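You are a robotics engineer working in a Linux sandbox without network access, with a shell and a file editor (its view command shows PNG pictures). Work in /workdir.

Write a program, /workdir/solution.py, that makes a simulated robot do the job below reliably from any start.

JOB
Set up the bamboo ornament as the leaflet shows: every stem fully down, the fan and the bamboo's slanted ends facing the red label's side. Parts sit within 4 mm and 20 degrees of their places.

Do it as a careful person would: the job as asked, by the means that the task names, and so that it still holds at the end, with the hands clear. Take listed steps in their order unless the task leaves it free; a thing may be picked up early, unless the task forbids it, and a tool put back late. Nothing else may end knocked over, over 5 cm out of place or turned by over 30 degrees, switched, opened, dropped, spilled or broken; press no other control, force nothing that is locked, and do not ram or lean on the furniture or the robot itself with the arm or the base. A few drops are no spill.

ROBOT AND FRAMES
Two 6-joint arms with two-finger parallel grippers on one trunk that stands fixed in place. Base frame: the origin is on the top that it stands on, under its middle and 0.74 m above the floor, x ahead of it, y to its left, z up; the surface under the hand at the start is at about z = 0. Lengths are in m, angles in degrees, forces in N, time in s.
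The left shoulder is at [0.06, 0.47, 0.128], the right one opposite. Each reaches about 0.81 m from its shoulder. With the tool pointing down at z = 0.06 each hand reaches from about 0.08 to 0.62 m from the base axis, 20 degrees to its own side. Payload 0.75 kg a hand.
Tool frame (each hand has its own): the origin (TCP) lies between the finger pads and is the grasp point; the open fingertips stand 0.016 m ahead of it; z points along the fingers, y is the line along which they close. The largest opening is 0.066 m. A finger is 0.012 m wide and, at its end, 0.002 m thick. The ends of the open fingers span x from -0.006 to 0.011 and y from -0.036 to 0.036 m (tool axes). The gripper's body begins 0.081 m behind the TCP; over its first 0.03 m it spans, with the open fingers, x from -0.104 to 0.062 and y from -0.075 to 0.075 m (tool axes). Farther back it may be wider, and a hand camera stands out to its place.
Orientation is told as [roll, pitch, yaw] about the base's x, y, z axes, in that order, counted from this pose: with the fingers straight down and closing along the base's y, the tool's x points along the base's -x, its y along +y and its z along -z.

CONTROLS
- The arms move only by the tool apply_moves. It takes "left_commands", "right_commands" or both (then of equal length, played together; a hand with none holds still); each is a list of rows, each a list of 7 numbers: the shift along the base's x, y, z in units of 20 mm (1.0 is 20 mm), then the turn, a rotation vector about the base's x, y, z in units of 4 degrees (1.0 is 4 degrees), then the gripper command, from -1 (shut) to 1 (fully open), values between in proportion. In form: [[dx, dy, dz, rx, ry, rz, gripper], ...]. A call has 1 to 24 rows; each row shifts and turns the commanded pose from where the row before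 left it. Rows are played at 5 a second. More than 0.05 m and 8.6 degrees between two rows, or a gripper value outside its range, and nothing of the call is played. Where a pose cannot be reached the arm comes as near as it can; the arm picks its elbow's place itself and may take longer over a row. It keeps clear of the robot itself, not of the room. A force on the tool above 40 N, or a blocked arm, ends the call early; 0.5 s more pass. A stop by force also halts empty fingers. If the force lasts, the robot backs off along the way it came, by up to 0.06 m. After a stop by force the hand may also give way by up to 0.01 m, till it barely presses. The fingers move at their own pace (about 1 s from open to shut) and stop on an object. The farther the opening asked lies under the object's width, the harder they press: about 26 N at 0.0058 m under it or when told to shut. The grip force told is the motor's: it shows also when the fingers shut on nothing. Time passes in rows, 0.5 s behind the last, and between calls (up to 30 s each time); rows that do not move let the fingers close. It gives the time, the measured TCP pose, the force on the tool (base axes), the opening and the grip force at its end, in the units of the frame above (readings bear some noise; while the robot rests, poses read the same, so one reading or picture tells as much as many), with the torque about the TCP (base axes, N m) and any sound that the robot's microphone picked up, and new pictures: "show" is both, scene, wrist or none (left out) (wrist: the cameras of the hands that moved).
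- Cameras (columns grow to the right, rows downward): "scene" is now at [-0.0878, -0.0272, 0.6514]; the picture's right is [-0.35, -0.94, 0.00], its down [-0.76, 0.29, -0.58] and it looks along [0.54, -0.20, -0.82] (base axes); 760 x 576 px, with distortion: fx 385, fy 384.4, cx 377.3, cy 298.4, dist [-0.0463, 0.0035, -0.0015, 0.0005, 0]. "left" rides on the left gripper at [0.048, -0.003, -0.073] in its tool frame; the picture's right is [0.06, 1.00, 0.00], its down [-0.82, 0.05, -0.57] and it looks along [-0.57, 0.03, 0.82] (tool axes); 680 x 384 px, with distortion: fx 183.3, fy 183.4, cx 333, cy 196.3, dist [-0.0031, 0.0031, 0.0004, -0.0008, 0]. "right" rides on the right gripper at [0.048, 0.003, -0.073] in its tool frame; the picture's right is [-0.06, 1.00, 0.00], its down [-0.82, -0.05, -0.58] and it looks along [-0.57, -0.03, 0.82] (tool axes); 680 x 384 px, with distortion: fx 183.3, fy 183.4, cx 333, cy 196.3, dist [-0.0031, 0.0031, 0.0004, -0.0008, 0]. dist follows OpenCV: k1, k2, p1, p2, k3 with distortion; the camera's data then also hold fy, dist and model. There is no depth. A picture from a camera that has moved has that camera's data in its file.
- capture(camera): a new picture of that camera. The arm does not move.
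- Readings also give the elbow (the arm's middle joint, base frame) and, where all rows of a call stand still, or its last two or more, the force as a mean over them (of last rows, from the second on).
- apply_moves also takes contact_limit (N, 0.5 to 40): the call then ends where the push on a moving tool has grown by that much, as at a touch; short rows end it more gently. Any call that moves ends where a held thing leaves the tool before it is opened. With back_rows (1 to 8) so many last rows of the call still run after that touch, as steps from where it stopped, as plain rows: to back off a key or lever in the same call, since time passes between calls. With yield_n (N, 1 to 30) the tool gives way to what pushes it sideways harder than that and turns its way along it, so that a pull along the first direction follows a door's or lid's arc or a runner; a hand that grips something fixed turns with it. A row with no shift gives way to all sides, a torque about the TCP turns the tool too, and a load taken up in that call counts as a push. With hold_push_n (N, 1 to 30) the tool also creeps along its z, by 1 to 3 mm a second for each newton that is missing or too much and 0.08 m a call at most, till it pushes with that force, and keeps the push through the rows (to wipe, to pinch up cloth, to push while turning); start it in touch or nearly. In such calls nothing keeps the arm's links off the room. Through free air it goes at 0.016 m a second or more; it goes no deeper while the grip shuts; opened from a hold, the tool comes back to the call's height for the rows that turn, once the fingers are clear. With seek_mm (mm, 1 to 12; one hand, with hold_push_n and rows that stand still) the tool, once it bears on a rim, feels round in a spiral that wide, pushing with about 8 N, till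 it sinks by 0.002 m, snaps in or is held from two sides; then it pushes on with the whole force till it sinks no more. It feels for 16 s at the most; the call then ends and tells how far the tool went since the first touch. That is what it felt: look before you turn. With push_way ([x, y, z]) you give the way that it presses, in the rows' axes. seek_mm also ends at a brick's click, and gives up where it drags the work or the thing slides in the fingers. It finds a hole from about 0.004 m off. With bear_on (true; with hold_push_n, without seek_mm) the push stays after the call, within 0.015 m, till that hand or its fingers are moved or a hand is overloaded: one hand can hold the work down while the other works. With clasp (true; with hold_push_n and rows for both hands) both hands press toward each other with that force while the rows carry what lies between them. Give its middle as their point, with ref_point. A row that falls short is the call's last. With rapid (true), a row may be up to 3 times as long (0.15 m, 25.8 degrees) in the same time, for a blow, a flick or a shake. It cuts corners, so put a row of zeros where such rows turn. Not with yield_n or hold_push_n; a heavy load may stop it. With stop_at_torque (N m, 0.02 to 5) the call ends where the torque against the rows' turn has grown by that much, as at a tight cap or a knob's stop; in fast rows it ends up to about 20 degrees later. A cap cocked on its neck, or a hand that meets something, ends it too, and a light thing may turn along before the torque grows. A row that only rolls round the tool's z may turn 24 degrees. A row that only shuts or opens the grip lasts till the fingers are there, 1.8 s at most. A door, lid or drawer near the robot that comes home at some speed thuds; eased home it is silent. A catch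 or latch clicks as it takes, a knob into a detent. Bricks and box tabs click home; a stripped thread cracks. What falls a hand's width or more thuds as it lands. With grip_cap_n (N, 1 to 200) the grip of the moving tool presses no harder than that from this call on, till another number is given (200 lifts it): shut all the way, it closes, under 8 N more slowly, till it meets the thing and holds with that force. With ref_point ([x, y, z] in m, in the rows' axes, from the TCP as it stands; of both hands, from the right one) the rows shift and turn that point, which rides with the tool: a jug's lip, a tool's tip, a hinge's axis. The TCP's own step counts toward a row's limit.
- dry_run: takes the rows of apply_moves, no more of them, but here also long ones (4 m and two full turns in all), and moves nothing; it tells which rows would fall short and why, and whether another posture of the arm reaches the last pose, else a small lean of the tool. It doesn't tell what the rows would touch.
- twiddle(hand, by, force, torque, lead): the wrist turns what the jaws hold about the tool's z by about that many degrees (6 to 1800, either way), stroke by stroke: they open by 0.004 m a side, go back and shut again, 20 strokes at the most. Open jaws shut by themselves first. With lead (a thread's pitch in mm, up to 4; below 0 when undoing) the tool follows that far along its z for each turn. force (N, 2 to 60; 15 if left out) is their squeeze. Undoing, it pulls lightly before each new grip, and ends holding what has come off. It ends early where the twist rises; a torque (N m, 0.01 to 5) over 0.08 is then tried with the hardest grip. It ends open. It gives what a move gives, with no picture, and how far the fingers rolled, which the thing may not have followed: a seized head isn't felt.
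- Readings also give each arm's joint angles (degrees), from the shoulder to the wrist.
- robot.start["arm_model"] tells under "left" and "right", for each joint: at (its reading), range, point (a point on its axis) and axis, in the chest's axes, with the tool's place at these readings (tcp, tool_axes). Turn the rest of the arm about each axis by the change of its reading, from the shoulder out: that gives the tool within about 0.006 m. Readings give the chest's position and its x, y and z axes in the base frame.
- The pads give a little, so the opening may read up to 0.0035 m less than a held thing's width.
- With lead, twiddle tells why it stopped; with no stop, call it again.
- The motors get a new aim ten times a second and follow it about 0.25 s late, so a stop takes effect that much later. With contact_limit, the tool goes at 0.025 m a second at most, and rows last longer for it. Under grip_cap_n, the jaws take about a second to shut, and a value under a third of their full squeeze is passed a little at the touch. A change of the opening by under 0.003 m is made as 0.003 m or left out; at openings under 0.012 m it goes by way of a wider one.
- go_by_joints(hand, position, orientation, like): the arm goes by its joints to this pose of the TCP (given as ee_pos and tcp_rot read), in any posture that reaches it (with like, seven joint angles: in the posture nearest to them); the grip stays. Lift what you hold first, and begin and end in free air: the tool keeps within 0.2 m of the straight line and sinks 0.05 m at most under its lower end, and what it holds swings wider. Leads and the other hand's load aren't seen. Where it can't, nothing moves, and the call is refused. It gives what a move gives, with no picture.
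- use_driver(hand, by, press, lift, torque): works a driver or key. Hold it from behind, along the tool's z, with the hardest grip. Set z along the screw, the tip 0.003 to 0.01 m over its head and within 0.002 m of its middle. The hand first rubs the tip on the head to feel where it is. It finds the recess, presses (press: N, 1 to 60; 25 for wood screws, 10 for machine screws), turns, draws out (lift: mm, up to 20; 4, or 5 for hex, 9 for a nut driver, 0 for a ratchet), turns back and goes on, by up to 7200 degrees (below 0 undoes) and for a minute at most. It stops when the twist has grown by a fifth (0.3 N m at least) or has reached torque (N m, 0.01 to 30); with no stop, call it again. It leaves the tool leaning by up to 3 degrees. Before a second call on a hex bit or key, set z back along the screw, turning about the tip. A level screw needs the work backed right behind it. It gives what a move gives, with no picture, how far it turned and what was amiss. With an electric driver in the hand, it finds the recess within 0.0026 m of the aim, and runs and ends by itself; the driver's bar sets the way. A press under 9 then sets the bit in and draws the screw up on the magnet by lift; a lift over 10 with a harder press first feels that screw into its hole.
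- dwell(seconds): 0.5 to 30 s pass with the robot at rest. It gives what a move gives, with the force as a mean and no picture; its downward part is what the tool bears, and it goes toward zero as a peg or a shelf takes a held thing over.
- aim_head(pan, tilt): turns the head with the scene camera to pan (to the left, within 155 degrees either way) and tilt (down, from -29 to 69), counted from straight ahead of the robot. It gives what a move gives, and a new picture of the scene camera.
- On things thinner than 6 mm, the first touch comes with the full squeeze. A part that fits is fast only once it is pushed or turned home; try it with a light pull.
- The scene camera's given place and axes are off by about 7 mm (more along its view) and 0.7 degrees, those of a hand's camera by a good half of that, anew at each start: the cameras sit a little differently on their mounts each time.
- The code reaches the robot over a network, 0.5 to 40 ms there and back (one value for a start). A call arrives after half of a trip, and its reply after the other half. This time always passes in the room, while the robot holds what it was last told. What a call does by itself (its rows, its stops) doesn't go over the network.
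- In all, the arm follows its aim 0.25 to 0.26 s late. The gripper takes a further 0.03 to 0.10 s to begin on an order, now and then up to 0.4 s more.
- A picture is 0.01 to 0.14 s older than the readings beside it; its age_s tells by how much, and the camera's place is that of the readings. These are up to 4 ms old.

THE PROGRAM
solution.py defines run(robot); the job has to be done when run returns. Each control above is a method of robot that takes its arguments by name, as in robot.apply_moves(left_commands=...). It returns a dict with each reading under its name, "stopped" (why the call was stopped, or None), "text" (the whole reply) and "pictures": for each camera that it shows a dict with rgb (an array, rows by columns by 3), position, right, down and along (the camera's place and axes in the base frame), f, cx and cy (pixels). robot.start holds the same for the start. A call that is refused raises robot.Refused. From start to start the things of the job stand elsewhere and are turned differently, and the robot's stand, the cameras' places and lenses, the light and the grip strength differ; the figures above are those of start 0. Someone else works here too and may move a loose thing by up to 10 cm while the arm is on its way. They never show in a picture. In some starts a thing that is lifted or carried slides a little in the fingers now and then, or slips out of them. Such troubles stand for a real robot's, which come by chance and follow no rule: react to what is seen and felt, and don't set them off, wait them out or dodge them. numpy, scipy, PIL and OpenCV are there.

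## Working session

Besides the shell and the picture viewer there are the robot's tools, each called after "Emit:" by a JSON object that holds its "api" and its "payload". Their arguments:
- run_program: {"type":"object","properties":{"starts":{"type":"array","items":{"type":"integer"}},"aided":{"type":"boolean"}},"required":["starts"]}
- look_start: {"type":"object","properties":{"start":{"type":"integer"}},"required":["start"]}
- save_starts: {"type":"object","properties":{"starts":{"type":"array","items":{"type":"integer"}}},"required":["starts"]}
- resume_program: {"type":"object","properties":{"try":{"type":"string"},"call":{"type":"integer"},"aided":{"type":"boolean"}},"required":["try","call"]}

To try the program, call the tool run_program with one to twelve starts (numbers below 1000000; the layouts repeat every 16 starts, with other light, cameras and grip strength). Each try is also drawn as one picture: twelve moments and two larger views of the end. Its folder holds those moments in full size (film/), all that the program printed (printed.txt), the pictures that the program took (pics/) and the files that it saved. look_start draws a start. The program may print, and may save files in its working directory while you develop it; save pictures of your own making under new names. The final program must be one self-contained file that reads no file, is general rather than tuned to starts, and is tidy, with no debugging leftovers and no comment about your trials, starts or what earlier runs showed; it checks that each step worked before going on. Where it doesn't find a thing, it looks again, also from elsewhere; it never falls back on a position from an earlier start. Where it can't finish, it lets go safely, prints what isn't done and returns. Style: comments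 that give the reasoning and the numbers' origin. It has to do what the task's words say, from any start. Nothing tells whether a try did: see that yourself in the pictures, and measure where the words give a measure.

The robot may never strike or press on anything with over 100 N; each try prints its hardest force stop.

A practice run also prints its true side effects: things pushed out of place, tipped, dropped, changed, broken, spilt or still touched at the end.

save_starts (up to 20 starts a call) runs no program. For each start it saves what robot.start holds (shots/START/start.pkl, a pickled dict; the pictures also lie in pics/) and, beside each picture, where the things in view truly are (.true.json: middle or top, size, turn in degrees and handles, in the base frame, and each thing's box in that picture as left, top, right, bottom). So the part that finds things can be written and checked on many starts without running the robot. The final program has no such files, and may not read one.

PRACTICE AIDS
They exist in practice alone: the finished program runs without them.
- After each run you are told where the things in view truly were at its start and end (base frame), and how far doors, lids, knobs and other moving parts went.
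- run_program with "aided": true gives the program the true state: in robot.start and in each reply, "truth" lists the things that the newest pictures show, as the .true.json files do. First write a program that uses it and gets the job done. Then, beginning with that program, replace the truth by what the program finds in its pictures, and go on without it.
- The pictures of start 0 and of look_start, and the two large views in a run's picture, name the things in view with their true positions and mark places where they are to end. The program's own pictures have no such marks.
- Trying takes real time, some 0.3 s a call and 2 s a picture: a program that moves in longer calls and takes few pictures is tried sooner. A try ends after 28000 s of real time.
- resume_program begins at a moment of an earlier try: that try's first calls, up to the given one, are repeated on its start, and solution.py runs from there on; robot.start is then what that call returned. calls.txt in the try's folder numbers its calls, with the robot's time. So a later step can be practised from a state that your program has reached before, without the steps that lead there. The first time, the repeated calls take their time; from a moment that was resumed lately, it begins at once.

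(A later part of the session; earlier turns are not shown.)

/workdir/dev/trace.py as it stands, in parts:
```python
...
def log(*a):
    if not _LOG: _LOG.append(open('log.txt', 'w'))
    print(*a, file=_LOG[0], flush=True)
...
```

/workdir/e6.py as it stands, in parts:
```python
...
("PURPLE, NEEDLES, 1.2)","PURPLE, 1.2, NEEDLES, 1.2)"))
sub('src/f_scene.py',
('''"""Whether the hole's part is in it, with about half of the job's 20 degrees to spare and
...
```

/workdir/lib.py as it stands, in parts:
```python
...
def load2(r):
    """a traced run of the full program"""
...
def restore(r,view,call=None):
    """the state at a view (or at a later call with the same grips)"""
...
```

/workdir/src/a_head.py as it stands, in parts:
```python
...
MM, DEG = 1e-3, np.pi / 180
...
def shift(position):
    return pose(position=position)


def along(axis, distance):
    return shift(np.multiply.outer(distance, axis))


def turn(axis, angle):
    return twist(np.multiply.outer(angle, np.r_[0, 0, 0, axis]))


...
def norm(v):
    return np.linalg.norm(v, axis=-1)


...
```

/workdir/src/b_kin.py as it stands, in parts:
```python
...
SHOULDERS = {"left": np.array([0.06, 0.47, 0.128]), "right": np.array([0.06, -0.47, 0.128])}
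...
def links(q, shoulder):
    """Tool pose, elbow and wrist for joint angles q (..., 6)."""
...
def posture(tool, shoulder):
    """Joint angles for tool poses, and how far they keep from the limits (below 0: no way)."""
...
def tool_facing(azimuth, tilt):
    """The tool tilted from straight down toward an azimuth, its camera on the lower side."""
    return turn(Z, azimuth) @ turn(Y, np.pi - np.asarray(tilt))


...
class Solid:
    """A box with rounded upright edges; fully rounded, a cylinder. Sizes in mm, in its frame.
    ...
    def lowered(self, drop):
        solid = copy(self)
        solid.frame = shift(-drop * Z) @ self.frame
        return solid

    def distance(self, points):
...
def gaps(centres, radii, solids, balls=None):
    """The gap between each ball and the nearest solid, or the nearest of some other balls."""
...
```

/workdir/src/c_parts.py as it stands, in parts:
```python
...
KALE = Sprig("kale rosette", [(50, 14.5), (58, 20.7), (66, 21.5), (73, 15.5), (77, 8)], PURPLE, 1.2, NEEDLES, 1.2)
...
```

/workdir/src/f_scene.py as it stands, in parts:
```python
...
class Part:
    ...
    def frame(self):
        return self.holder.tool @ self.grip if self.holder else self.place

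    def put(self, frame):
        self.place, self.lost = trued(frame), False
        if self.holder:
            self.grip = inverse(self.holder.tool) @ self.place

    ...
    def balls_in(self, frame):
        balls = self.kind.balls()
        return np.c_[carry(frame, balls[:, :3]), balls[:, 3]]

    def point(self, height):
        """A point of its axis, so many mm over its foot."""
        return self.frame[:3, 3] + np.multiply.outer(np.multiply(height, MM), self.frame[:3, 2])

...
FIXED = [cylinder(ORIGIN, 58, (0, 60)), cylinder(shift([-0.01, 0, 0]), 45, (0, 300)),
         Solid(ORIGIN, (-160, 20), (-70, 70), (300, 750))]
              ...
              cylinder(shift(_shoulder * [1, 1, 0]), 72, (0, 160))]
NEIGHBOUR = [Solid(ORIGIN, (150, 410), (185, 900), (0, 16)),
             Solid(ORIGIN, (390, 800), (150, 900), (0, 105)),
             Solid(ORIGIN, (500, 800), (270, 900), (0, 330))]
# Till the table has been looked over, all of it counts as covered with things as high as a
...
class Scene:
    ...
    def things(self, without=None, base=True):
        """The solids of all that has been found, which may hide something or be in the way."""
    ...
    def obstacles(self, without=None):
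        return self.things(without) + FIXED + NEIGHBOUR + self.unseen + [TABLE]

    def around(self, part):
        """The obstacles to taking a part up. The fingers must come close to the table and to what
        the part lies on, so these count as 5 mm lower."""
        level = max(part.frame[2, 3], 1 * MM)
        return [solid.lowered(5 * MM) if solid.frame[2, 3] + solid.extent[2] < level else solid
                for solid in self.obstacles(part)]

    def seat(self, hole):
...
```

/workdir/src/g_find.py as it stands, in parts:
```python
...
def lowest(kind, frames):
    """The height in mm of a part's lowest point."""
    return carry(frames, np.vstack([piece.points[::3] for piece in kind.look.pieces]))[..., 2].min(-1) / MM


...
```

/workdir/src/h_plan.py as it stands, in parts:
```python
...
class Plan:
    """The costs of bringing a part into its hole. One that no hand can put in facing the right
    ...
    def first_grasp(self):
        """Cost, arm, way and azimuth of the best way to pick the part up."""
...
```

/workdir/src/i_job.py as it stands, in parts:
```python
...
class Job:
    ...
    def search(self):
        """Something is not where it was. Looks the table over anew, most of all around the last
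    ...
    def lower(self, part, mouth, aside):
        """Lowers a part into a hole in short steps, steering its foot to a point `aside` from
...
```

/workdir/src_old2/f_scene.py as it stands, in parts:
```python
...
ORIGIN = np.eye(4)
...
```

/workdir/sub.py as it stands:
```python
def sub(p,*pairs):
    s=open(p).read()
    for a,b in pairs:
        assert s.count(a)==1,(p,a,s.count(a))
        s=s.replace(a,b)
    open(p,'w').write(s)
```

View /workdir/v/a.png

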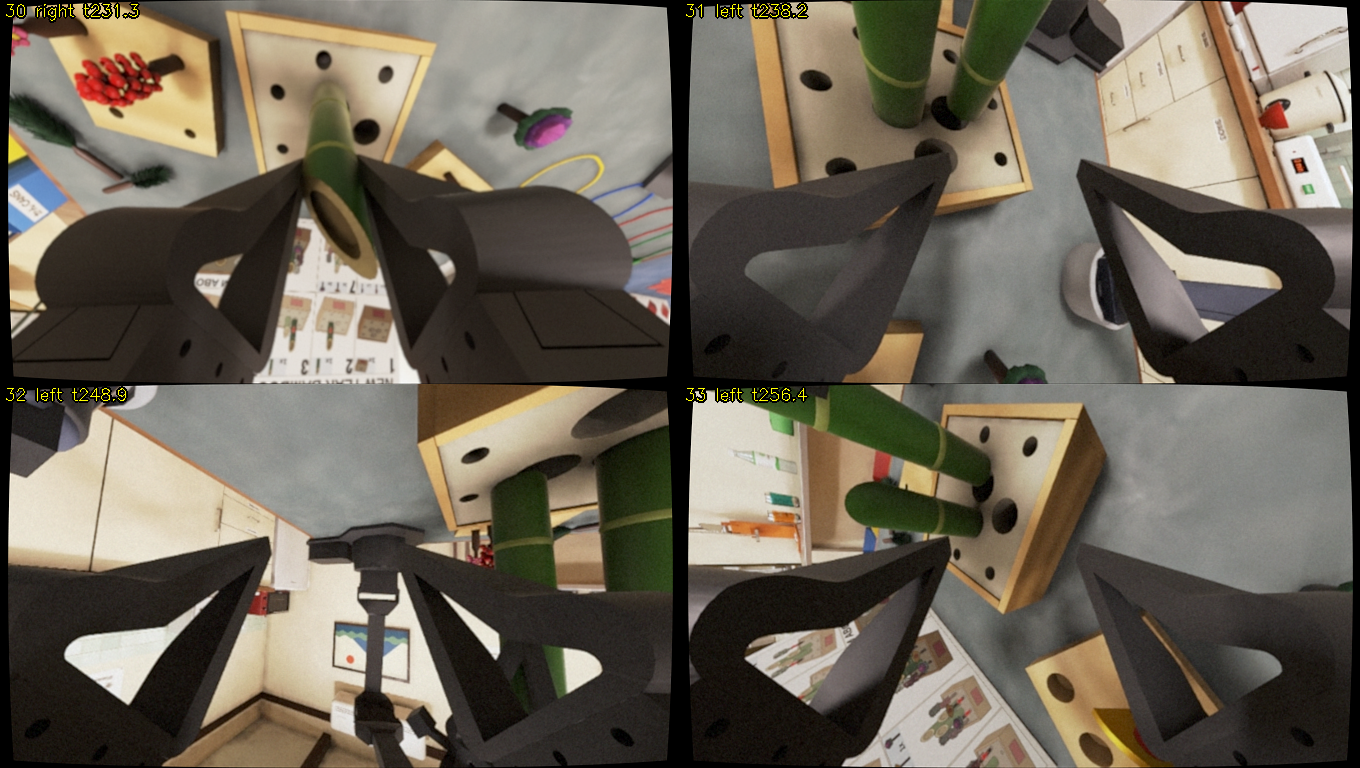

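View /workdir/v/b.png

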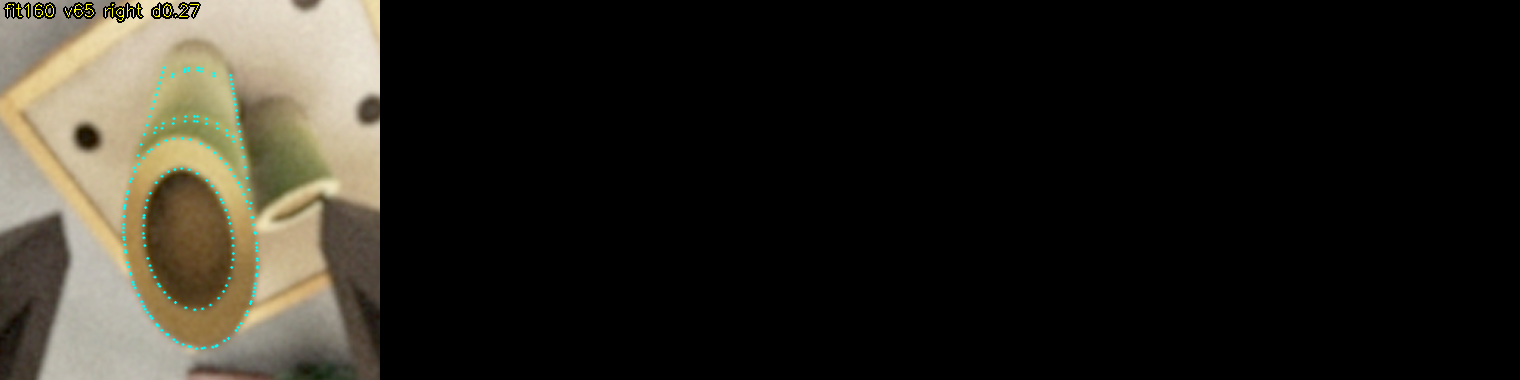

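```bash
cd /workdir && cat runs/01[5-9]_*/log.txt runs/02*/log.txt | grep -B1 "not where it was" | grep "fit#" | cut -c7-170; python - <<'E'
import re,glob
import numpy as np
T=[];F=[]
for f in sorted(glob.glob('runs/0[12]*/log.txt')):
    if f<'runs/017': continue
    for l in open(f):
        m=re.search(r'fit#\d+ (\w+) +\[([\d, ]+)\] ([-\d.]+)/(\d+).*TRUE \[(.*?)\].* col ([-\d.]+)',l)
        if m and int(m[4])>40 and float(m[6])<.1:
            d=np.linalg.norm(np.array(m[5].split(),float)); (T if d<6 else F).append((float(m[3]),m[1],round(d)))
print('there',len(T),sorted(T)[:25]); print('gone',len(F),sorted(F)[::-1][:25])
E
```

```text
fit#108 kale  [95] 0.09/78 [-0.3  0.2  0.5 -0.2  0.   0. ] TRUE [-65.5  34.2 -25.2] tilt 76/0 yaw -134.0/-23 col -0.77
fit#188 berry [104] 0.24/133  [-0.8 -0.6  1.1  0.2  0.2  0. ] TRUE [-2.4 -8.3 -2.6] tilt 6/26 yaw -105.0/-24 col -0.57
fit#95 tall  [57] 0.30/111  [ 0.9  0.3 -1.  -0.2 -0.  -1.2] TRUE [ 0.  -0.4  1.2] tilt 0/1 yaw -144.0/-145 col -0.23
fit#161 kale  [117] 0.14/103  [ 0.1  0.2  0.   0.3 -0.1  0. ] TRUE [-23.4 -33.8 -23.7] tilt 77/0 yaw -52.0/-140 col -0.80
fit#186 kale  [117] 0.04/105  [ 0.3 -0.4  0.1 -0.3 -0.2  0. ] TRUE [ 61.6  17.6 -25.2] tilt 77/0 yaw -96.0/-120 col -0.76
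fit#210 kale  [115] 0.06/97  [ 0.3  0.  -0.1 -0.1 -0.3  0. ] TRUE [-79.2   2.3 -24.6] tilt 76/0 yaw -113.0/-64 col -0.78
fit#177 kale  [105] 0.19/93  [-0.7  1.8 -1.3  1.9  0.6  0. ] TRUE [ -6.3  36.4 -23.5] tilt 76/2 yaw 9.0/34 col -0.62
fit#334 berry [117] 0.36/128  [ 1.   0.9  0.8  1.1 -1.6  0. ] TRUE [-4.2 13.2  1.9] tilt 90/88 yaw -41.0/143 col -0.27
fit#215 kale  [130] 0.22/84  [ 0.1  1.   0.3  0.9 -0.3  0. ] TRUE [-97.  -55.5  -2.2] tilt 146/1 yaw -145.0/60 col -0.73
fit#160 tall  [65] 0.41/209  [-0.2  0.2  0.1  0.1 -0.1  0.3] TRUE [-0.8 -1.4 -0.2] tilt 0/1 yaw -62.0/-60 col -0.13
there 541 [(0.2, 'middl', 3), (0.24, 'tall', 3), (0.25, 'short', 1), (0.25, 'tall', 2), (0.26, 'short', 1), (0.27, 'pine', 4), (0.28, 'short', 2), (0.28, 'short', 2), (0.29, 'short', 1), (0.3, 'short', 1), (0.3, 'short', 4), (0.3, 'tall', 1), (0.31, 'short', 4), (0.31, 'tall', 1), (0.32, 'middl', 2), (0.32, 'short', 1), (0.32, 'short', 1), (0.33, 'gold', 2), (0.33, 'pine', 4), (0.34, 'short', 1), (0.35, 'middl', 0), (0.36, 'middl', 1), (0.39, 'short', 2), (0.4, 'pine', 1), (0.4, 'short', 5)]
gone 25 [(0.84, 'kale', 50), (0.79, 'plum', 7), (0.74, 'kale', 61), (0.7, 'pine', 9), (0.67, 'pine', 12), (0.61, 'gold', 7), (0.54, 'middl', 9), (0.36, 'berry', 14), (0.32, 'pine', 43), (0.32, 'middl', 10), (0.3, 'plum', 30), (0.29, 'berry', 7), (0.27, 'gold', 59), (0.27, 'gold', 58), (0.24, 'berry', 9), (0.22, 'kale', 112), (0.19, 'kale', 44), (0.17, 'kale', 42), (0.16, 'tall', 36), (0.14, 'plum', 89), (0.14, 'kale', 47), (0.12, 'kale', 32), (0.07, 'middl', 316), (0.06, 'kale', 83), (0.04, 'kale', 69)]
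```

```bash
cd /workdir && python - <<'E'
from sub import sub
sub('src/f_scene.py',
('''NEIGHBOUR = [Solid(ORIGIN, (150, 410), (185, 900), (0, 16)),
             Solid(ORIGIN, (390, 800), (150, 900), (0, 105)),
''','''LEADS = Solid(ORIGIN, (150, 410), (185, 900), (0, 16))
NEIGHBOUR = [LEADS, Solid(ORIGIN, (390, 800), (150, 900), (0, 105)),
'''),
('''        the part lies on, so these count as 5 mm lower."""
        level = max(part.frame[2, 3], 1 * MM)
        return [solid.lowered(5 * MM) if solid.frame[2, 3] + solid.extent[2] < level else solid
                for solid in self.obstacles(part)]
''','''        the part lies on, so these count as 5 mm lower. If it has rolled among the leads, they have
        to go in there as well."""
        level = max(part.frame[2, 3], 1 * MM)
        astray = LEADS.distance(part.point([part.kind.heart]))[0] < 20 * MM
        return [solid.lowered(5 * MM) if solid.frame[2, 3] + solid.extent[2] < level else solid
                for solid in self.obstacles(part) if not (astray and solid is LEADS)]
'''))
E
cat > t105.py <<'E'
# where on the table can a toppled kale be taken and placed?
from lib import *
r=sys.argv[1]; D,sc,arms,V=load2(r); n=[i for i,d in enumerate(D['views']) if d['tag']=='pick' and d['state']['parts'][7][0][2,3]>.03 and not d['state']['parts'][7][2]][0]
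D,sc,arms,V=restore(r,n); A=[arms['right'],arms['left']]; p=sc.parts[8]; home=p.frame[:3,3].copy(); rng=np.random.default_rng(1)
for a in A: a.reading=(lambda q:(q-a.errors[:6],links(q-a.errors[:6],SHOULDERS[a.side])[0]))(posture(shift([0.27, SHOULDERS[a.side][1], 0.36]) @ tool_facing(0, 0),a.shoulder)[0])
pl=Plan(A,p,8,0); o=[]; tot=0
while tot<12:
    d=rng.uniform(.05,.12); an=rng.uniform(0,7); c=home+d*np.array([np.cos(an),np.sin(an),0]); tilt=rng.choice([77,77,77,180])
    F=shift(c)@turn(Z,rng.uniform(0,7))@turn(X,tilt*DEG)@along(Z,-.038); F=along(Z,-lowest(KALE,F)*MM)@F; b=p.balls_in(F)
    if gaps(b[:,:3],b[:,3],sc.things(p)+FIXED).min()<0: continue
    tot+=1; p.put(F); cost=pl.first_grasp()[0]
    o.append('%.0f'%cost if np.isfinite(cost) else 'INF(%d,%d,t%d,az%d)'%(*(c[:2]/MM),tilt,np.arctan2(F[1,2],F[0,2])/DEG))
print(r[-3:],(home[:2]/MM).round(),' '.join(o),flush=True)
E
(for s in 020_start112 021_start129 021_start130 021_start131 020_start116 021_start133 021_start134 021_start135; do python t105.py $s; done > /tmp/a.txt 2>&1 &  for s in 021_start136 020_start121 020_start122 021_start139 021_start124 021_start125 021_start126 021_start127; do python t105.py $s; done > /tmp/b.txt 2>&1; wait); cat /tmp/a.txt /tmp/b.txt | cut -c1-260
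```

```text
112 [192.  93.] 6 8 6 15 6 5 15 5 7 15 15 5
129 [ 192. -206.] 19 20 5 16 5 6 17 6 21 6 17 17
130 [362. -21.] 20 5 15 9 18 19 16 15 15 15 5 5
131 [199. -37.] 5 5 6 15 5 20 16 6 15 5 16 15
116 [144.  30.] 18 18 21 7 7 6 16 17 15 6 15 15
133 [365. 122.] INF(445,153,t77,az-69) 6 15 6 19 INF(418,151,t77,az-43) 7 INF(475,153,t77,az94) 19 5 15 15
134 [554. 105.] INF(634,136,t77,az-69) 39 7 INF(495,170,t77,az-133) 16 INF(537,167,t77,az-149) 20 16 INF(607,135,t77,az-43) INF(663,136,t77,az94) INF(531,194,t77,az114) INF(578,208,t180,az-57)
135 [156. 132.] 10 19 9 15 7 6 15 20 22 15 7 15
136 [138. 118.] 5 19 19 16 6 6 17 7 5 5 19 20
121 [ 122. -103.] 19 5 5 15 7 5 15 19 5 5 19 18
122 [ 82. -24.] 19 44 20 19 20 5 21 16 15 15 15 16
139 [224. 192.] 6 5 5 4 15 4 5 15 5 6 5 15
124 [139. -66.] 7 4 15 7 5 16 10 5 6 17 16 7
125 [121. 111.] 5 18 5 15 5 6 5 5 5 5 5 15
126 [155.  50.] 18 19 15 18 10 7 18 20 15 15 15 8
127 [  89. -144.] 7 4 4 4 16 4 5 16 6 4 8 6
```

```bash
cd /workdir && wc -l src/*.py && cat build.sh && cat src/a_head.py
```

```text
   102 src/a_head.py
   146 src/b_kin.py
    92 src/bb_looks.py
   207 src/c_parts.py
   313 src/d_arm.py
   244 src/e_view.py
   155 src/f_scene.py
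   516 src/g_find.py
   278 src/h_plan.py
   469 src/i_job.py
  2522 total
#!/bin/bash
# build.sh extra files...
cd /workdir; export LC_ALL=C; cat src/*.py "$@" > solution.py
from collections import namedtuple
from contextlib import suppress
from copy import copy

import cv2
import numpy as np
from scipy.ndimage import map_coordinates
from scipy.optimize import least_squares
from scipy.spatial.distance import cdist
from scipy.spatial.transform import Rotation

MM, DEG = 1e-3, np.pi / 180
X, Y, Z = np.eye(3)
ORIGIN = np.eye(4)


class Trouble(Exception):
    """A step did not work; the caller looks again and tries anew."""


class NoWay(Trouble):
    """An arm cannot get to where it was sent; it has not set out."""


class Unseen(Trouble):
    """The pictures do not show a part in the fingers that should have it."""


# ---------------------------------------------------------------- poses
# A pose is a 4 x 4 matrix. All helpers also take stacks of them.

def pose(rotation=np.eye(3), position=(0, 0, 0)):
    rotation, position = np.asarray(rotation, float), np.asarray(position, float)
    T = np.zeros(np.broadcast_shapes(rotation.shape[:-2], position.shape[:-1]) + (4, 4))
    T[..., :3, :3], T[..., :3, 3], T[..., 3, 3] = rotation, position, 1
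    return T


def shift(position):
    return pose(position=position)


def along(axis, distance):
    return shift(np.multiply.outer(distance, axis))


def turn(axis, angle):
    return twist(np.multiply.outer(angle, np.r_[0, 0, 0, axis]))


def twist(step):
    """The pose of a shift (first three numbers) and a rotation vector (last three)."""
    step = np.asarray(step, float)
    rotation = Rotation.from_rotvec(step[..., 3:].reshape(-1, 3)).as_matrix()
    return pose(rotation.reshape(step.shape[:-1] + (3, 3)), step[..., :3])


def inverse(T):
    back = np.swapaxes(T[..., :3, :3], -1, -2)
    return pose(back, -(back @ T[..., :3, 3:])[..., 0])


def trued(T):
    """Rid of the rounding errors that would grow as poses are built on one another."""
    rotation = T[..., :3, :3]
    return pose(1.5 * rotation - 0.5 * rotation @ np.swapaxes(rotation, -1, -2) @ rotation, T[..., :3, 3])


def carry(T, points):
    """Points (..., n, 3) given in the frame T, in the frame that T is given in."""
    return points @ np.swapaxes(T[..., :3, :3], -1, -2) + T[..., None, :3, 3]


def difference(start, end):
    """The shift and the rotation vector, in base axes, that lead from one pose to another."""
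    rotation = end[..., :3, :3] @ np.swapaxes(start[..., :3, :3], -1, -2)
    vector = Rotation.from_matrix(rotation.reshape(-1, 3, 3)).as_rotvec()
    return np.concatenate([end[..., :3, 3] - start[..., :3, 3],
                           vector.reshape(rotation.shape[:-2] + (3,))], -1)


def norm(v):
    return np.linalg.norm(v, axis=-1)


def unit(v):
    return v / (norm(v)[..., None] + 1e-12)


def wrapped(angle):
    return (angle + np.pi) % (2 * np.pi) - np.pi


def heading(T):
    return np.arctan2(T[..., 1, 0], T[..., 0, 0])


def grid(*axes):
    """All combinations of the given values, one in each row."""
    return np.stack(np.meshgrid(*axes, indexing="ij"), -1).reshape(-1, len(axes)).astype(float)
```

```bash
cd /workdir && cat src/i_job.py | head -420
```

```text
# ---------------------------------------------------------------- the job

CELLS = grid(np.arange(0.05, 0.62, 0.04), np.arange(-0.6, 0.2, 0.04), [0.03])  # the table, in spots
CLOSE, FAR = (0.11, 0.22), (0.2, 0.42)  # distances to look from


class Job:
    def __init__(self, robot):
        self.scene = Scene()
        self.arms = [Arm(robot, side, self.scene) for side in ("right", "left")]
        self.arms[0].other, self.arms[1].other = self.arms[::-1]
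        self.attempt = {}  # {arm: tool pose} of the grasp or the placing that is under way

    @property
    def held(self):
        return self.arms[0].load or self.arms[1].load

    # ------------------------------------------------------------ looking

    def look_at(self, points, distances, earlier=(), weights=None, without=None, arms=None, merit=None):
        """Takes the view of some points that adds most to earlier ones. Gives None if there is
        none. An arm that holds a part stays where it is; an idle one gets out of the way."""
        weights = np.ones(len(points)) if weights is None else weights
        choices = []
        for arm in arms or [arm for arm in self.arms if not arm.load]:
            q, cameras, gain = offers(arm, points, weights, distances, earlier,
                                      self.scene.things(without), bool(arm.other.load))
            gain *= (merit(q, cameras) if merit else 1) / (1 + 0.2 * norm((q - arm.q) * arm.LEVERS))
            choices += [(gain[n], arm, q[n]) for n in np.argsort(-gain)[:4] if gain[n] > 0]
        for _, arm, q in sorted(choices, key=lambda choice: -choice[0]):
            try:
                if not arm.other.load:
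                    arm.make_room()
                return arm.travel(q, picture=True)
            except NoWay:
                continue
        return None

    def survey(self):
        """Looks the table over with both hand cameras. Most views also show the base's holes,
        from postures as different as can be, and so tell how each arm's readings are off."""
        scene, views, sightings = self.scene, [], []
        for arm, wanted in zip(self.arms, (9, 6)):
            def merit(q, cameras):
                been = [view.reading[0] for view in views if view.arm is arm]
                novelty = np.minimum(cdist(q, been).min(1), 1.6) if been else 1
                if scene.base is None:
                    return novelty
                mouths = carry(scene.base, HOLE_MOUTHS)
                seen, directions = showing(arm.lens, arm.lens.open_area(arm.camera, arm.width),
                                           cameras, mouths, 0.27)
                return novelty * (0.1 + seen.min(1) * (directions[:, 0, 2] > 0.6))

            for _ in range(2 * wanted + 4):
                if sum(sighting[0].arm is arm for sighting in sightings) >= wanted:
                    break
                points, weights = CELLS, np.ones(len(CELLS))
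                if scene.base is not None:
                    points = np.vstack([CELLS, carry(scene.base, HOLE_MOUTHS)])
                    weights = np.r_[weights, [len(CELLS) / len(HOLES) / 2] * len(HOLES)]
                view = self.look_at(points, FAR, views, weights, arms=[arm], merit=merit)
                if view:
                    views.append(view)
                    holes = find_holes(view)
                    if holes:
                        sightings.append((view, *holes))
                        scene.base, _ = calibrate(self.arms, sightings)
        for view in views:
            view.place()
        sightings = [(view, *holes) for view in views if (holes := find_holes(view))]
        if any(sum(sighting[0].arm is arm for sighting in sightings) < 3 for arm in self.arms):
            raise Trouble("the base was not found")
        _, misfits = calibrate(self.arms, sightings)
        limit = max(1.1, np.median(misfits))
        scene.base, _ = calibrate(self.arms, [s for s, misfit in zip(sightings, misfits) if misfit <= limit])
        for arm in self.arms:
            balance(arm.lens, [view for view in views if view.arm is arm])
        for view in views:
            view.place()
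        scene.leaflet = find_leaflet(views, scene)
        self.take_stock(views)

    def take_stock(self, views):
        """Finds the lost parts in these views, and takes more of them till all are sure: close
        ones of what is doubtful, others from wherever the table has been seen least and, since
        the fan hardly shows edge on, from new sides of the stands."""
        scene = self.scene
        # A bamboo may pass for a shorter one, and any green for needles: hence this order.
        wanted = sorted((part for part in scene.parts if part.lost),
                        key=lambda part: (part.kind is PINE, -part.kind.length))
        hints = {part: part.place for part in wanted}
        for rounds_left in range(5, -1, -1):
            doubtful = []
            for part in (part for part in wanted if part.lost):
                fit = find_part(part.kind, hints[part], views, scene)
                if fit and fit.merit > part.kind.plain * np.interp(rounds_left, [0, 4], [0.62, 0.8]):
                    part.put(fit.frame)
                elif fit and fit.merit > FAINT:
                    hints[part] = fit.frame
                    doubtful.append(axis_points(part.kind, fit.frame))
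            find_stands(views, scene)
            scene.mind_the_lost()
            if not (rounds_left and scene.sought):
                break
            stands = [carry(stand.frame, stand.half * grid([-0.6, 0.6], [-0.6, 0.6], [5]))
                      for stand in scene.stands.values() if len(doubtful) < len(scene.sought) or rounds_left < 4]
            for points, distances in [(points, CLOSE) for points in doubtful * 2 + stands] + [(CELLS, FAR)]:
                view = self.look_at(points, distances, views)
                views += [view] if view else []
        # Now that it is known what hides what, all can be measured better.
        for part in (part for part in wanted if not part.lost):
            fit = fit_standing(part.kind, part.frame, views, scene, scene.things(part))
            if borne_out(fit):
                part.put(fit.frame)

    def search(self):
        """Something is not where it was. Looks the table over anew, most of all around the last
        places of what is missing, and gives up all that the new views speak against."""
        scene, views = self.scene, []
        scene.unseen = []
        self.withdraw()
        for arm in self.arms:
            arm.set_opening(WIDEST)
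        scene.mind_the_lost()
        weights = 0.2 + sum(np.exp(-(norm(CELLS - part.place[:3, 3]) / 0.13) ** 2)
                            for part in scene.parts if part.lost and part.place is not None)
        for _ in range(5):
            view = self.look_at(CELLS, (0.16, 0.34), views, weights * np.ones(len(CELLS)))
            views += [view] if view else []
        track_base(views, scene)
        for part in scene.standing():
            part.lost = absent(part, self.fit(part, part_guess(part.kind, part.frame, 2, 2, 8), views), views, scene)
        track_stands(views, scene)
        self.take_stock(views)

    def fit(self, part, guess, views, by_colour=False):
        scene = self.scene
        return Fitter(part.kind.look, guess, views, scene.things(part), scene.looks(part)).locate(scene.rng, by_colour)

    def verify(self, parts, views):
        """Measures parts in their holes. More views are taken of one that seems to be amiss."""
        scene = self.scene
        track_base(views, scene)
        for part in parts:
            hole, points = scene.hole_of(part), axis_points(part.kind, part.frame)
            guess = Guess(part.frame, part.frame, (0.7, 0.7, 4), (2, 2, 12 if part.kind.faces else 0))
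            for more in (True, True, False):
                fit = self.fit(part, guess, best_views(views, points, 4))
                if borne_out(fit):
                    part.put(fit.frame)
                if not more or borne_out(fit) and scene.done(hole):
                    break
                view = self.look_at(points, CLOSE, views, without=part)
                if view:
                    views.append(view)
                    track_base([view], scene)
            part.lost = belied(fit)

    def inspect(self):
        """Goes over the whole ornament from several sides: a later part may have upset an earlier."""
        parts, views = [part for part in self.scene.parts if self.scene.hole_of(part) is not None], []
        points = np.vstack([part.point([45, part.kind.length - 15]) for part in parts])
        for _ in range(4):
            view = self.look_at(points + 25 * MM * Z, (0.15, 0.26), views)
            views += [view] if view else []
        self.verify(parts, views)

    # ------------------------------------------------------------ handling

    def pick(self, arm, part, way, azimuth):
        """Takes a part up, or out of the other hand."""
        scene, kind, giver = self.scene, part.kind, part.holder
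        grasp, width = GRASPS[kind].tools[way, azimuth], GRASPS[kind].width[way]
        self.attempt = {arm: part.frame @ grasp}
        if not giver:
            arm.make_room()
        arm.get_clear()
        arm.set_opening(width + 2 * SPARE if giver else
                        best_opening(arm, part.frame @ grasp, width, scene.around(part)))
        views = [arm.travel(posture(backed_off(part.frame @ grasp), arm.shoulder)[0], picture=True)]
        if giver:
            if not borne_out(self.measure(part, views + [giver.look()])):
                raise Trouble(f"the {kind.name} is not seen between the hands")
        else:
            fit = self.fit(part, part_guess(kind, part.frame, 2, 2, 6), views)
            if borne_out(fit):
                part.put(fit.frame)
            elif absent(part, fit, views, scene):
                part.lost = True
                raise Trouble(f"the {kind.name} is not where it was")
        tool, opening = part.frame @ grasp, arm.opening
        arm.settle(backed_off(tool), (4, 3, 12))
        try:
            arm.glide(backed_off(tool, 0.4))
            arm.glide(tool)
            arm.settle(tool, (2.5, 2, 2.5))
            arm.set_opening(0)
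            if not arm.grips(width):
                raise Trouble(f"the fingers did not close on the {kind.name}")
        except Trouble:
            part.lost = not giver  # things are not as they were thought to be, or have been upset
            self.let_go(arm, opening)
            raise
        out, foot = way_out(part), part.point([5])
        part.pass_to(arm)
        # The fingers have centred it.
        part.grip[1, 3] -= carry(part.grip, GRASPS[kind].height[way] * MM * Z[None])[0, 1]
        if giver:
            self.let_go(giver, giver.width + 2 * SPARE)
            return
        arm.lift(out)
        views = [arm.look()]
        self.measure(part, views)
        # A stem may jam in its hole and take the light stand along; then both are set down again.
        for half, stand in scene.stands.items():
            if stand.distance(foot)[0] < 0 and not stand_stays(half, views, scene, 4):
                arm.lift(-out)
                self.let_go(arm, opening)
                part.lost = True
                raise Trouble(f"the stand has come up with the {kind.name}")

    def let_go(self, arm, opening, picture=False):
        arm.set_opening(opening)
        if arm.load:
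            arm.load.pass_to(None)
        return arm.glide(backed_off(arm.tool), picture)

    def measure(self, part, views, swing=3):
        """Finds out how a held part sits in the fingers, and gives that Fit. A pose far from the
        expected one has to fit clearly better to be believed."""
        fit = self.fit(part, grip_guess(part, 1, swing, 3), views)
        swung = [grip_guess(part, 3, 20, 9)] * 3 * bool(fit.merit < part.kind.plain)
        slid = [grip_guess(part, 1.5, 3, 18)] * bool(fit.merit < FOUND)
        for guess in swung + slid:
            far = self.fit(part, guess, views, by_colour=True)
            fit = max(fit, far._replace(merit=far.merit - 0.12), key=lambda fit: fit.merit)
        if borne_out(fit):
            part.put(fit.frame)
        return fit

    def sight(self, part, spot, watching=False):
        """Measures a held part against the base, with its own hand's camera and with the other
        one. That looks at a spot from the side; it goes there first unless it is `watching` it."""
        scene, arm, base, grip = self.scene, part.holder, self.scene.base, part.grip
        # It should see the foot now, the stem and the head over the spot, and some of the base.
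        points = np.vstack([part.point([3]), spot + np.outer([4, 13, 26, 42, 12 + part.kind.heart], Z * MM),
                            carry(base, HOLE_MOUTHS + 4 * MM * Z)])
        weights = np.r_[1, 3, 3, 1.5, 1, 1.5, [0.25] * len(HOLES)]

        def crosswise(_, cameras):
            return 1 - 0.6 * (unit(cameras[:, :3, 3] - spot) @ swing_way(part)) ** 2

        views = [arm.look(), arm.other.look()] if watching else [arm.look()]
        for stays in (watching, False, False):
            view = None if stays else self.look_at(points, CLOSE, views, weights, merit=crosswise)
            views += [view] if view else []
            track_base(views, scene)
            if np.abs(carry(scene.base, HOLE_MOUTHS) - carry(base, HOLE_MOUTHS)).max() > 10 * MM:
                raise Trouble("the base has been moved")
            # Views that do not show the swing would only spoil what is known of it.
            fit = self.measure(part, views, 3 if any(swing_shows(part, view, scene.things()) for view in views) else 0.5)
            if borne_out(fit):
                break
        # Seen along its length, bamboo mirrors the base, and little shows of a fan in its hole. A
        # faint or a short outline will do if it is just where it should be.
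        limit = 6 * MM if fit.merit > FOUND else 3 * MM
        if fit.merit < FAINT or norm(fit.frame[:3, 3] - part.frame[:3, 3]) > limit:
            raise Unseen(f"the {part.kind.name} is not seen in the fingers")
        part.put(fit.frame)
        if norm(part.grip[:3, 3] - grip[:3, 3]) > 12 * MM:
            raise Trouble(f"the {part.kind.name} has shifted in the fingers")

    def lower(self, part, mouth, aside):
        """Lowers a part into a hole in short steps, steering its foot to a point `aside` from
        the middle. The joints give about a millimetre for a newton, so a foot that lands on the
        rim shows as steps that fall short while the force grows."""
        arm, aim, inside, owed, idle_force, mark = part.holder, mouth + aside, False, 0, -np.inf, -2.8 * MM
        for _ in range(24):
            foot = part.point(0)
            height = foot[2] - mouth[2]
            if height < LET_GO - (HOLE_DEPTH - 2) * MM:
                return
            if height < -3 * MM and not inside:
                aim, inside = foot, True  # the hole has shown where it truly is
            miss = (aim - foot) * [1, 1, 0]
            if norm(miss) < (0.8 if inside else 0.5) * MM or -3 * MM < height < 1 * MM:
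                miss[:] = 0  # on the rim, a sideways move would drag the base along
            down = 3.5 * MM if -5 * MM < height < 9 * MM else 5.5 * MM
            arm.nudge(0.8 * miss - down * Z)
            short = down - (foot[2] - part.point(0)[2])
            owed = owed + short if short > 0.4 * down else 0
            if height > 3 * MM:
                idle_force = max(idle_force, arm.force[2])  # the joints' friction
            if owed > (10 if height > 8 * MM else 6) * MM or owed > 2 * MM and arm.force[2] > idle_force + 3:
                # Eased, a foot that has only caught on its chamfer slips in; then it is worth going on.
                arm.nudge(0.6 * owed * Z)
                if part.point(0)[2] - mouth[2] > mark:
                    return
                mark, owed = part.point(0)[2] - mouth[2] - 1 * MM, 0

    def insert(self, part, hole, turned):
        scene, arm = self.scene, part.holder

        def mouth():
            return carry(scene.base, HOLE_MOUTHS)[hole]

        def tool_at(height):
            return scene.seat(hole) @ turn(Z, turned) @ along(Z, height) @ inverse(part.grip)

        self.attempt = {arm: tool_at(LET_GO)}
        arm.make_room()
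        arm.other.set_opening(WIDEST)
        # Held from the side, it swings along its own camera's line of sight, and the bamboos may
        # hide its hole from the other camera. So that one first gets to see it high above them.
        if tool_at(0)[2, 2] > -0.8 and hole > ORDER.index(MIDDLE):
            with suppress(NoWay):
                arm.travel(posture(arm.clear_of(tool_at(HOVER), 0.12), arm.shoulder)[0])
                self.sight(part, part.point(0))
            arm.make_room()
        # It arrives well clear of its neighbours, as it is not yet known just how it is held.
        arm.travel(posture(arm.clear_of(tool_at(HOVER), 10 * MM), arm.shoulder)[0])
        arm.ahead = [tool_at(HOVER), tool_at(LET_GO), backed_off(tool_at(LET_GO))]
        self.sight(part, mouth())
        arm.settle(tool_at(HOVER + 10 * MM), (3, 3, 3))
        arm.glide(tool_at(HOVER))
        self.sight(part, mouth(), watching=True)
        # A hole takes a foot that is up to 1.8 mm off. If it does not, other views are tried, and
        # then points all round.
        for peck in range(7):
            self.lower(part, mouth(), turn(Z, peck * 90 * DEG)[:3, 0] * (1.8 * MM if peck > 2 else 0))
            self.sight(part, mouth(), watching=peck != 1)
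            height = part.point(0)[2] - HOLE_FLOOR * MM
            if height < (HOLE_DEPTH - 9) * MM:
                break
            arm.lift((HOVER - height) * Z)
            arm.settle(tool_at(HOVER), (3, 3, 4))
        else:
            raise Trouble(f"the {part.kind.name} did not go into its hole")
        view = self.let_go(arm, best_opening(arm, arm.tool, arm.width + 2 * MM, scene.obstacles()), picture=True)
        arm.ahead = []
        part.put(scene.seat(hole) @ turn(Z, heading(part.frame) - heading(scene.base)))
        self.verify([part], [view, arm.other.look()])

    def hand_over(self, plan):
        part, giver = plan.part, plan.part.holder
        frame, way, azimuth = plan.meeting()
        giver.make_room()
        giver.travel(posture(frame @ inverse(part.grip), giver.shoulder)[0])
        self.pick(giver.other, part, way, azimuth)

    def put_down(self, part):
        """Lays a held part on the table. It may roll, so it has to be looked for afterwards."""
        arm, tool = part.holder, resting_place(part)
        arm.make_room()
        arm.travel(posture(shift(HOVER * Z) @ tool, arm.shoulder)[0])
        arm.glide(tool)
        self.let_go(arm, min(arm.width + 2 * SPARE, WIDEST))
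        part.lost = True

    # ------------------------------------------------------------ the whole of it

    def advance(self, hole, whim):
        """Takes the next step toward filling a hole."""
        scene, kind, self.attempt = self.scene, ORDER[hole], {}
        if self.held and self.held.kind is not kind:
            self.put_down(self.held)
        placed = [scene.part_in(other) for other in range(len(HOLES)) if scene.done(other)]
        parts = [part for part in scene.parts if part.kind is kind and part not in placed]
        if not self.held and (scene.unsure or all(part.lost for part in parts)):
            self.search()
            return
        if self.held:
            plan = Plan(self.arms, self.held, hole, whim)
        else:
            parts = [part for part in parts if part is scene.part_in(hole)] or parts
            plans = [Plan(self.arms, part, hole, whim) for part in parts if not part.lost]
            (cost, arm, way, azimuth), plan = min(((plan.first_grasp(), plan) for plan in plans),
                                                  key=lambda entry: entry[0][0])
            if not np.isfinite(cost):
                # Either the room kept for a lost part bars the way, or this one is misjudged.
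                plan.part.lost, scene.sought = not any(part.lost for part in scene.parts), []
                raise Trouble(f"no way was found to take the {kind.name}")
            self.pick(arm, plan.part, way, azimuth)
        cost, turned = plan.seating()
        if np.isfinite(cost):
            self.insert(plan.part, hole, turned)
        else:
            self.hand_over(plan)

    def recover(self, trouble, regrasp):
        """Takes note of a part that has left the fingers, and draws a held one out of the base.
        It is laid down if it is to be grasped anew, or if it is not known how it is held."""
        print("Trying again:", trouble)
        for arm, tool in self.attempt.items():
            arm.shunned.append(posture(tool, arm.shoulder)[0])
        for arm in self.arms:
            arm.ahead, part = [], arm.load
            if part:
                arm.call("dwell", seconds=1)  # emptied fingers take that long to shut
            if part and arm.emptied():
                part.pass_to(None)
                part.lost = True
                # If it has slid back into its hole, the fingers may still be around its tip.
                arm.set_opening(arm.held_width + SPARE)
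                arm.glide(arm.clear_of(arm.tool, CUT * MM))
            elif part:
                foot = carry(inverse(self.scene.base), part.point([0]))[0]
                below = HOLE_FLOOR * MM + HOVER - foot[2]
                if np.abs(foot[:2]).max() < BASE_HALF * MM and below > 0:
                    arm.lift(below * Z)
                if regrasp or isinstance(trouble, Unseen):
                    self.put_down(part)

    def fill(self, hole):
        troubles = 0
        for arm in self.arms:
            arm.shunned = []
        for step in range(16):
            if self.scene.done(hole):
                return
```

```bash
cd /workdir && sed -n 420,470p src/i_job.py; cat src/f_scene.py
```

```text
                return
            try:
                self.advance(hole, whim=min(0.5 * step, 3))
            except Trouble as trouble:
                troubles += 1
                try:
                    self.recover(trouble, regrasp=troubles % 3 == 0)
                except Trouble as further:
                    print("Still in trouble:", further)
        if not self.scene.done(hole):
            raise Trouble(f"the {ORDER[hole].name} could not be set")

    def missing(self):
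        return [hole for hole in range(len(HOLES)) if not self.scene.done(hole)]

    def build(self):
        self.survey()
        for _ in range(3):
            for hole in self.missing():
                self.fill(hole)
            self.inspect()
            if not self.missing():
                return

    def withdraw(self):
        for arm in self.arms:
            arm.make_room()

    def leave(self):
        """Lets go of what is still held, and takes both hands away."""
        for _ in range(3):
            with suppress(Trouble):
                if self.held:
                    self.put_down(self.held)
        for arm in self.arms:
            if arm.load:
                arm.touch_down()
                self.let_go(arm, min(arm.width + 2 * SPARE, WIDEST))
        self.withdraw()


def run(robot):
    job = Job(robot)
    for stage in job.build, job.leave:
        try:
            stage()
        except Trouble as trouble:
            print("Giving up:", trouble)
    missing = [ORDER[hole].name for hole in job.missing()]
    print("Not in place: " + ", ".join(missing) if missing else "The ornament is set up.")
# ---------------------------------------------------------------- what stands on the table

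class Part:
    def __init__(self, kind, frame=None):
        self.kind = kind
        self.place = frame  # its frame, unless it is held; while it is lost, its last known one
        self.lost = frame is None
        self.holder = None  # the Arm that has it; then `grip` is its frame in the tool's
        self.grip = None

    @property
    def frame(self):
        return self.holder.tool @ self.grip if self.holder else self.place

    def put(self, frame):
        self.place, self.lost = trued(frame), False
        if self.holder:
            self.grip = inverse(self.holder.tool) @ self.place

    def pass_to(self, arm):
        """Notes that this arm now has it, or none."""
        frame = self.frame
        if self.holder:
            self.holder.load = None
        self.holder = arm
        if arm:
            arm.load, arm.held_width = self, arm.width
        self.put(frame)

    def balls_in(self, frame):
        balls = self.kind.balls()
        return np.c_[carry(frame, balls[:, :3]), balls[:, 3]]

    def point(self, height):
        """A point of its axis, so many mm over its foot."""
        return self.frame[:3, 3] + np.multiply.outer(np.multiply(height, MM), self.frame[:3, 2])

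    @property
    def upright(self):
        return self.frame[2, 2] > 0.94


TABLE = Solid(ORIGIN, (-1000, 1500), (-1500, 1500), (-200, 0))
# The robot's own mast and arm bases, and the neighbouring work place with its leads, boxes and
# chart, which is simply kept out of. It starts 0.15 m to the robot's left at the nearest.
FIXED = [cylinder(ORIGIN, 58, (0, 60)), cylinder(shift([-0.01, 0, 0]), 45, (0, 300)),
         Solid(ORIGIN, (-160, 20), (-70, 70), (300, 750))]
for _shoulder in SHOULDERS.values():
    FIXED += [cylinder(shift(_shoulder * [1, 1, 0]), 112, (0, 22)),
              cylinder(shift(_shoulder * [1, 1, 0]), 72, (0, 160))]
LEADS = Solid(ORIGIN, (150, 410), (185, 900), (0, 16))
NEIGHBOUR = [LEADS, Solid(ORIGIN, (390, 800), (150, 900), (0, 105)),
             Solid(ORIGIN, (500, 800), (270, 900), (0, 330))]
# Till the table has been looked over, all of it counts as covered with things as high as a
# sprig in its stand, its middle as high as the tall bamboo, and its far side as the leaflet.
UNSEEN = [Solid(ORIGIN, (-50, 800), (-750, 200), (0, 135)),
          Solid(ORIGIN, (120, 800), (-300, 200), (0, 195)),
          Solid(ORIGIN, (470, 800), (-550, 150), (0, 270))]


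class Scene:
    def __init__(self):
        self.rng = np.random.default_rng(0)
        self.base = None      # its pose
        self.leaflet = None   # its pose
        self.stands = {}      # a solid for each of STANDS
        self.parts = [Part(kind) for kind in ORDER]
        self.unseen = UNSEEN  # where there may be things not yet found
        self.sought = []      # the parts that the last search did not find

    @property
    def unsure(self):
        """Whether a part has gone missing and has not been looked for since."""
        return any(part.lost and part not in self.sought for part in self.parts)

    def mind_the_lost(self):
        """Keeps the arms above wherever a lost part may be: within 0.2 m of its last place, since
        things are moved by 0.1 m and may roll on, or anywhere if it was never seen."""
        self.sought = [part for part in self.parts if part.lost]
        self.unseen = UNSEEN[-1:] if self.leaflet is None else []
        for part in self.sought:
            height = (0, part.kind.length + STAND_FLOOR)
            self.unseen.append(Solid(ORIGIN, (-50, 800), (-750, 200), height) if part.place is None
                               else cylinder(shift(part.place[:3, 3] * [1, 1, 0]), 200, height))

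    def standing(self, without=None):
        """The parts whose places are known and that no hand holds."""
        return [part for part in self.parts if not (part is without or part.lost or part.holder)]

    def things(self, without=None, base=True):
        """The solids of all that has been found, which may hide something or be in the way."""
        found = list(self.stands.values())
        if base and self.base is not None:
            found.append(block(self.base, BASE_HALF, BASE_HALF, RIM_TOP))
        if self.leaflet is not None:
            found += leaflet_solids(self.leaflet)
        return found + [solid for part in self.standing(without) for solid in part.kind.solids(part.frame)]

    def loads(self):
        return [solid for part in self.parts if part.holder for solid in part.kind.solids(part.frame)]

    def looks(self, without=None):
        return [(BASE_LOOK, self.base)] + [(part.kind.look, part.frame) for part in self.standing(without)]

    def obstacles(self, without=None):
        return self.things(without) + FIXED + NEIGHBOUR + self.unseen + [TABLE]

    def around(self, part):
        """The obstacles to taking a part up. The fingers must come close to the table and to what
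        the part lies on, so these count as 5 mm lower. If it has rolled among the leads, they have
        to go in there as well."""
        level = max(part.frame[2, 3], 1 * MM)
        astray = LEADS.distance(part.point([part.kind.heart]))[0] < 20 * MM
        return [solid.lowered(5 * MM) if solid.frame[2, 3] + solid.extent[2] < level else solid
                for solid in self.obstacles(part) if not (astray and solid is LEADS)]

    def seat(self, hole):
        """The frame of a part that stands fully down in a hole."""
        return self.base @ shift([*HOLES[hole], HOLE_FLOOR * MM])

    def hole_of(self, part):
        """The number of the base's hole that a part stands in, or None."""
        if part.lost or part.holder or not part.upright:
            return None
        foot = carry(inverse(self.base), part.point([0]))[0]
        apart = norm(HOLES - foot[:2])
        return apart.argmin() if apart.min() < 12 * MM and foot[2] < (BASE_TOP - 5) * MM else None

    def part_in(self, hole):
        return next((part for part in self.parts if self.hole_of(part) == hole), None)

    def move_base(self, frame):
        for part in self.parts:
            if self.hole_of(part) is not None:
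                part.put(frame @ inverse(self.base) @ part.frame)
        self.base = frame

    def done(self, hole):
        """Whether the hole's part is in it, within the job's 4 mm and 20 degrees less a reserve
        for the error in measuring."""
        part = self.part_in(hole)
        if part is None or part.kind is not ORDER[hole]:
            return False
        off = carry(inverse(self.seat(hole)), part.point([part.kind.length / 2]))[0] / MM
        turned = wrapped((heading(part.frame) - heading(self.base)) * part.kind.faces)
        return (norm(off[:2]) < 3.3 and off[2] < part.kind.length / 2 + 3.5
                and abs(turned) <= 14 * DEG * part.kind.faces)


def leaflet_solids(frame):
    return [Solid(frame @ turn(X, -LEAFLET_LEAN), (-LEAFLET_HALF, LEAFLET_HALF), (0, 40),
                  (0, LEAFLET_SLOPE)),
            Solid(frame, (-LEAFLET_HALF, LEAFLET_HALF), (60, 195), (0, 110))]
```

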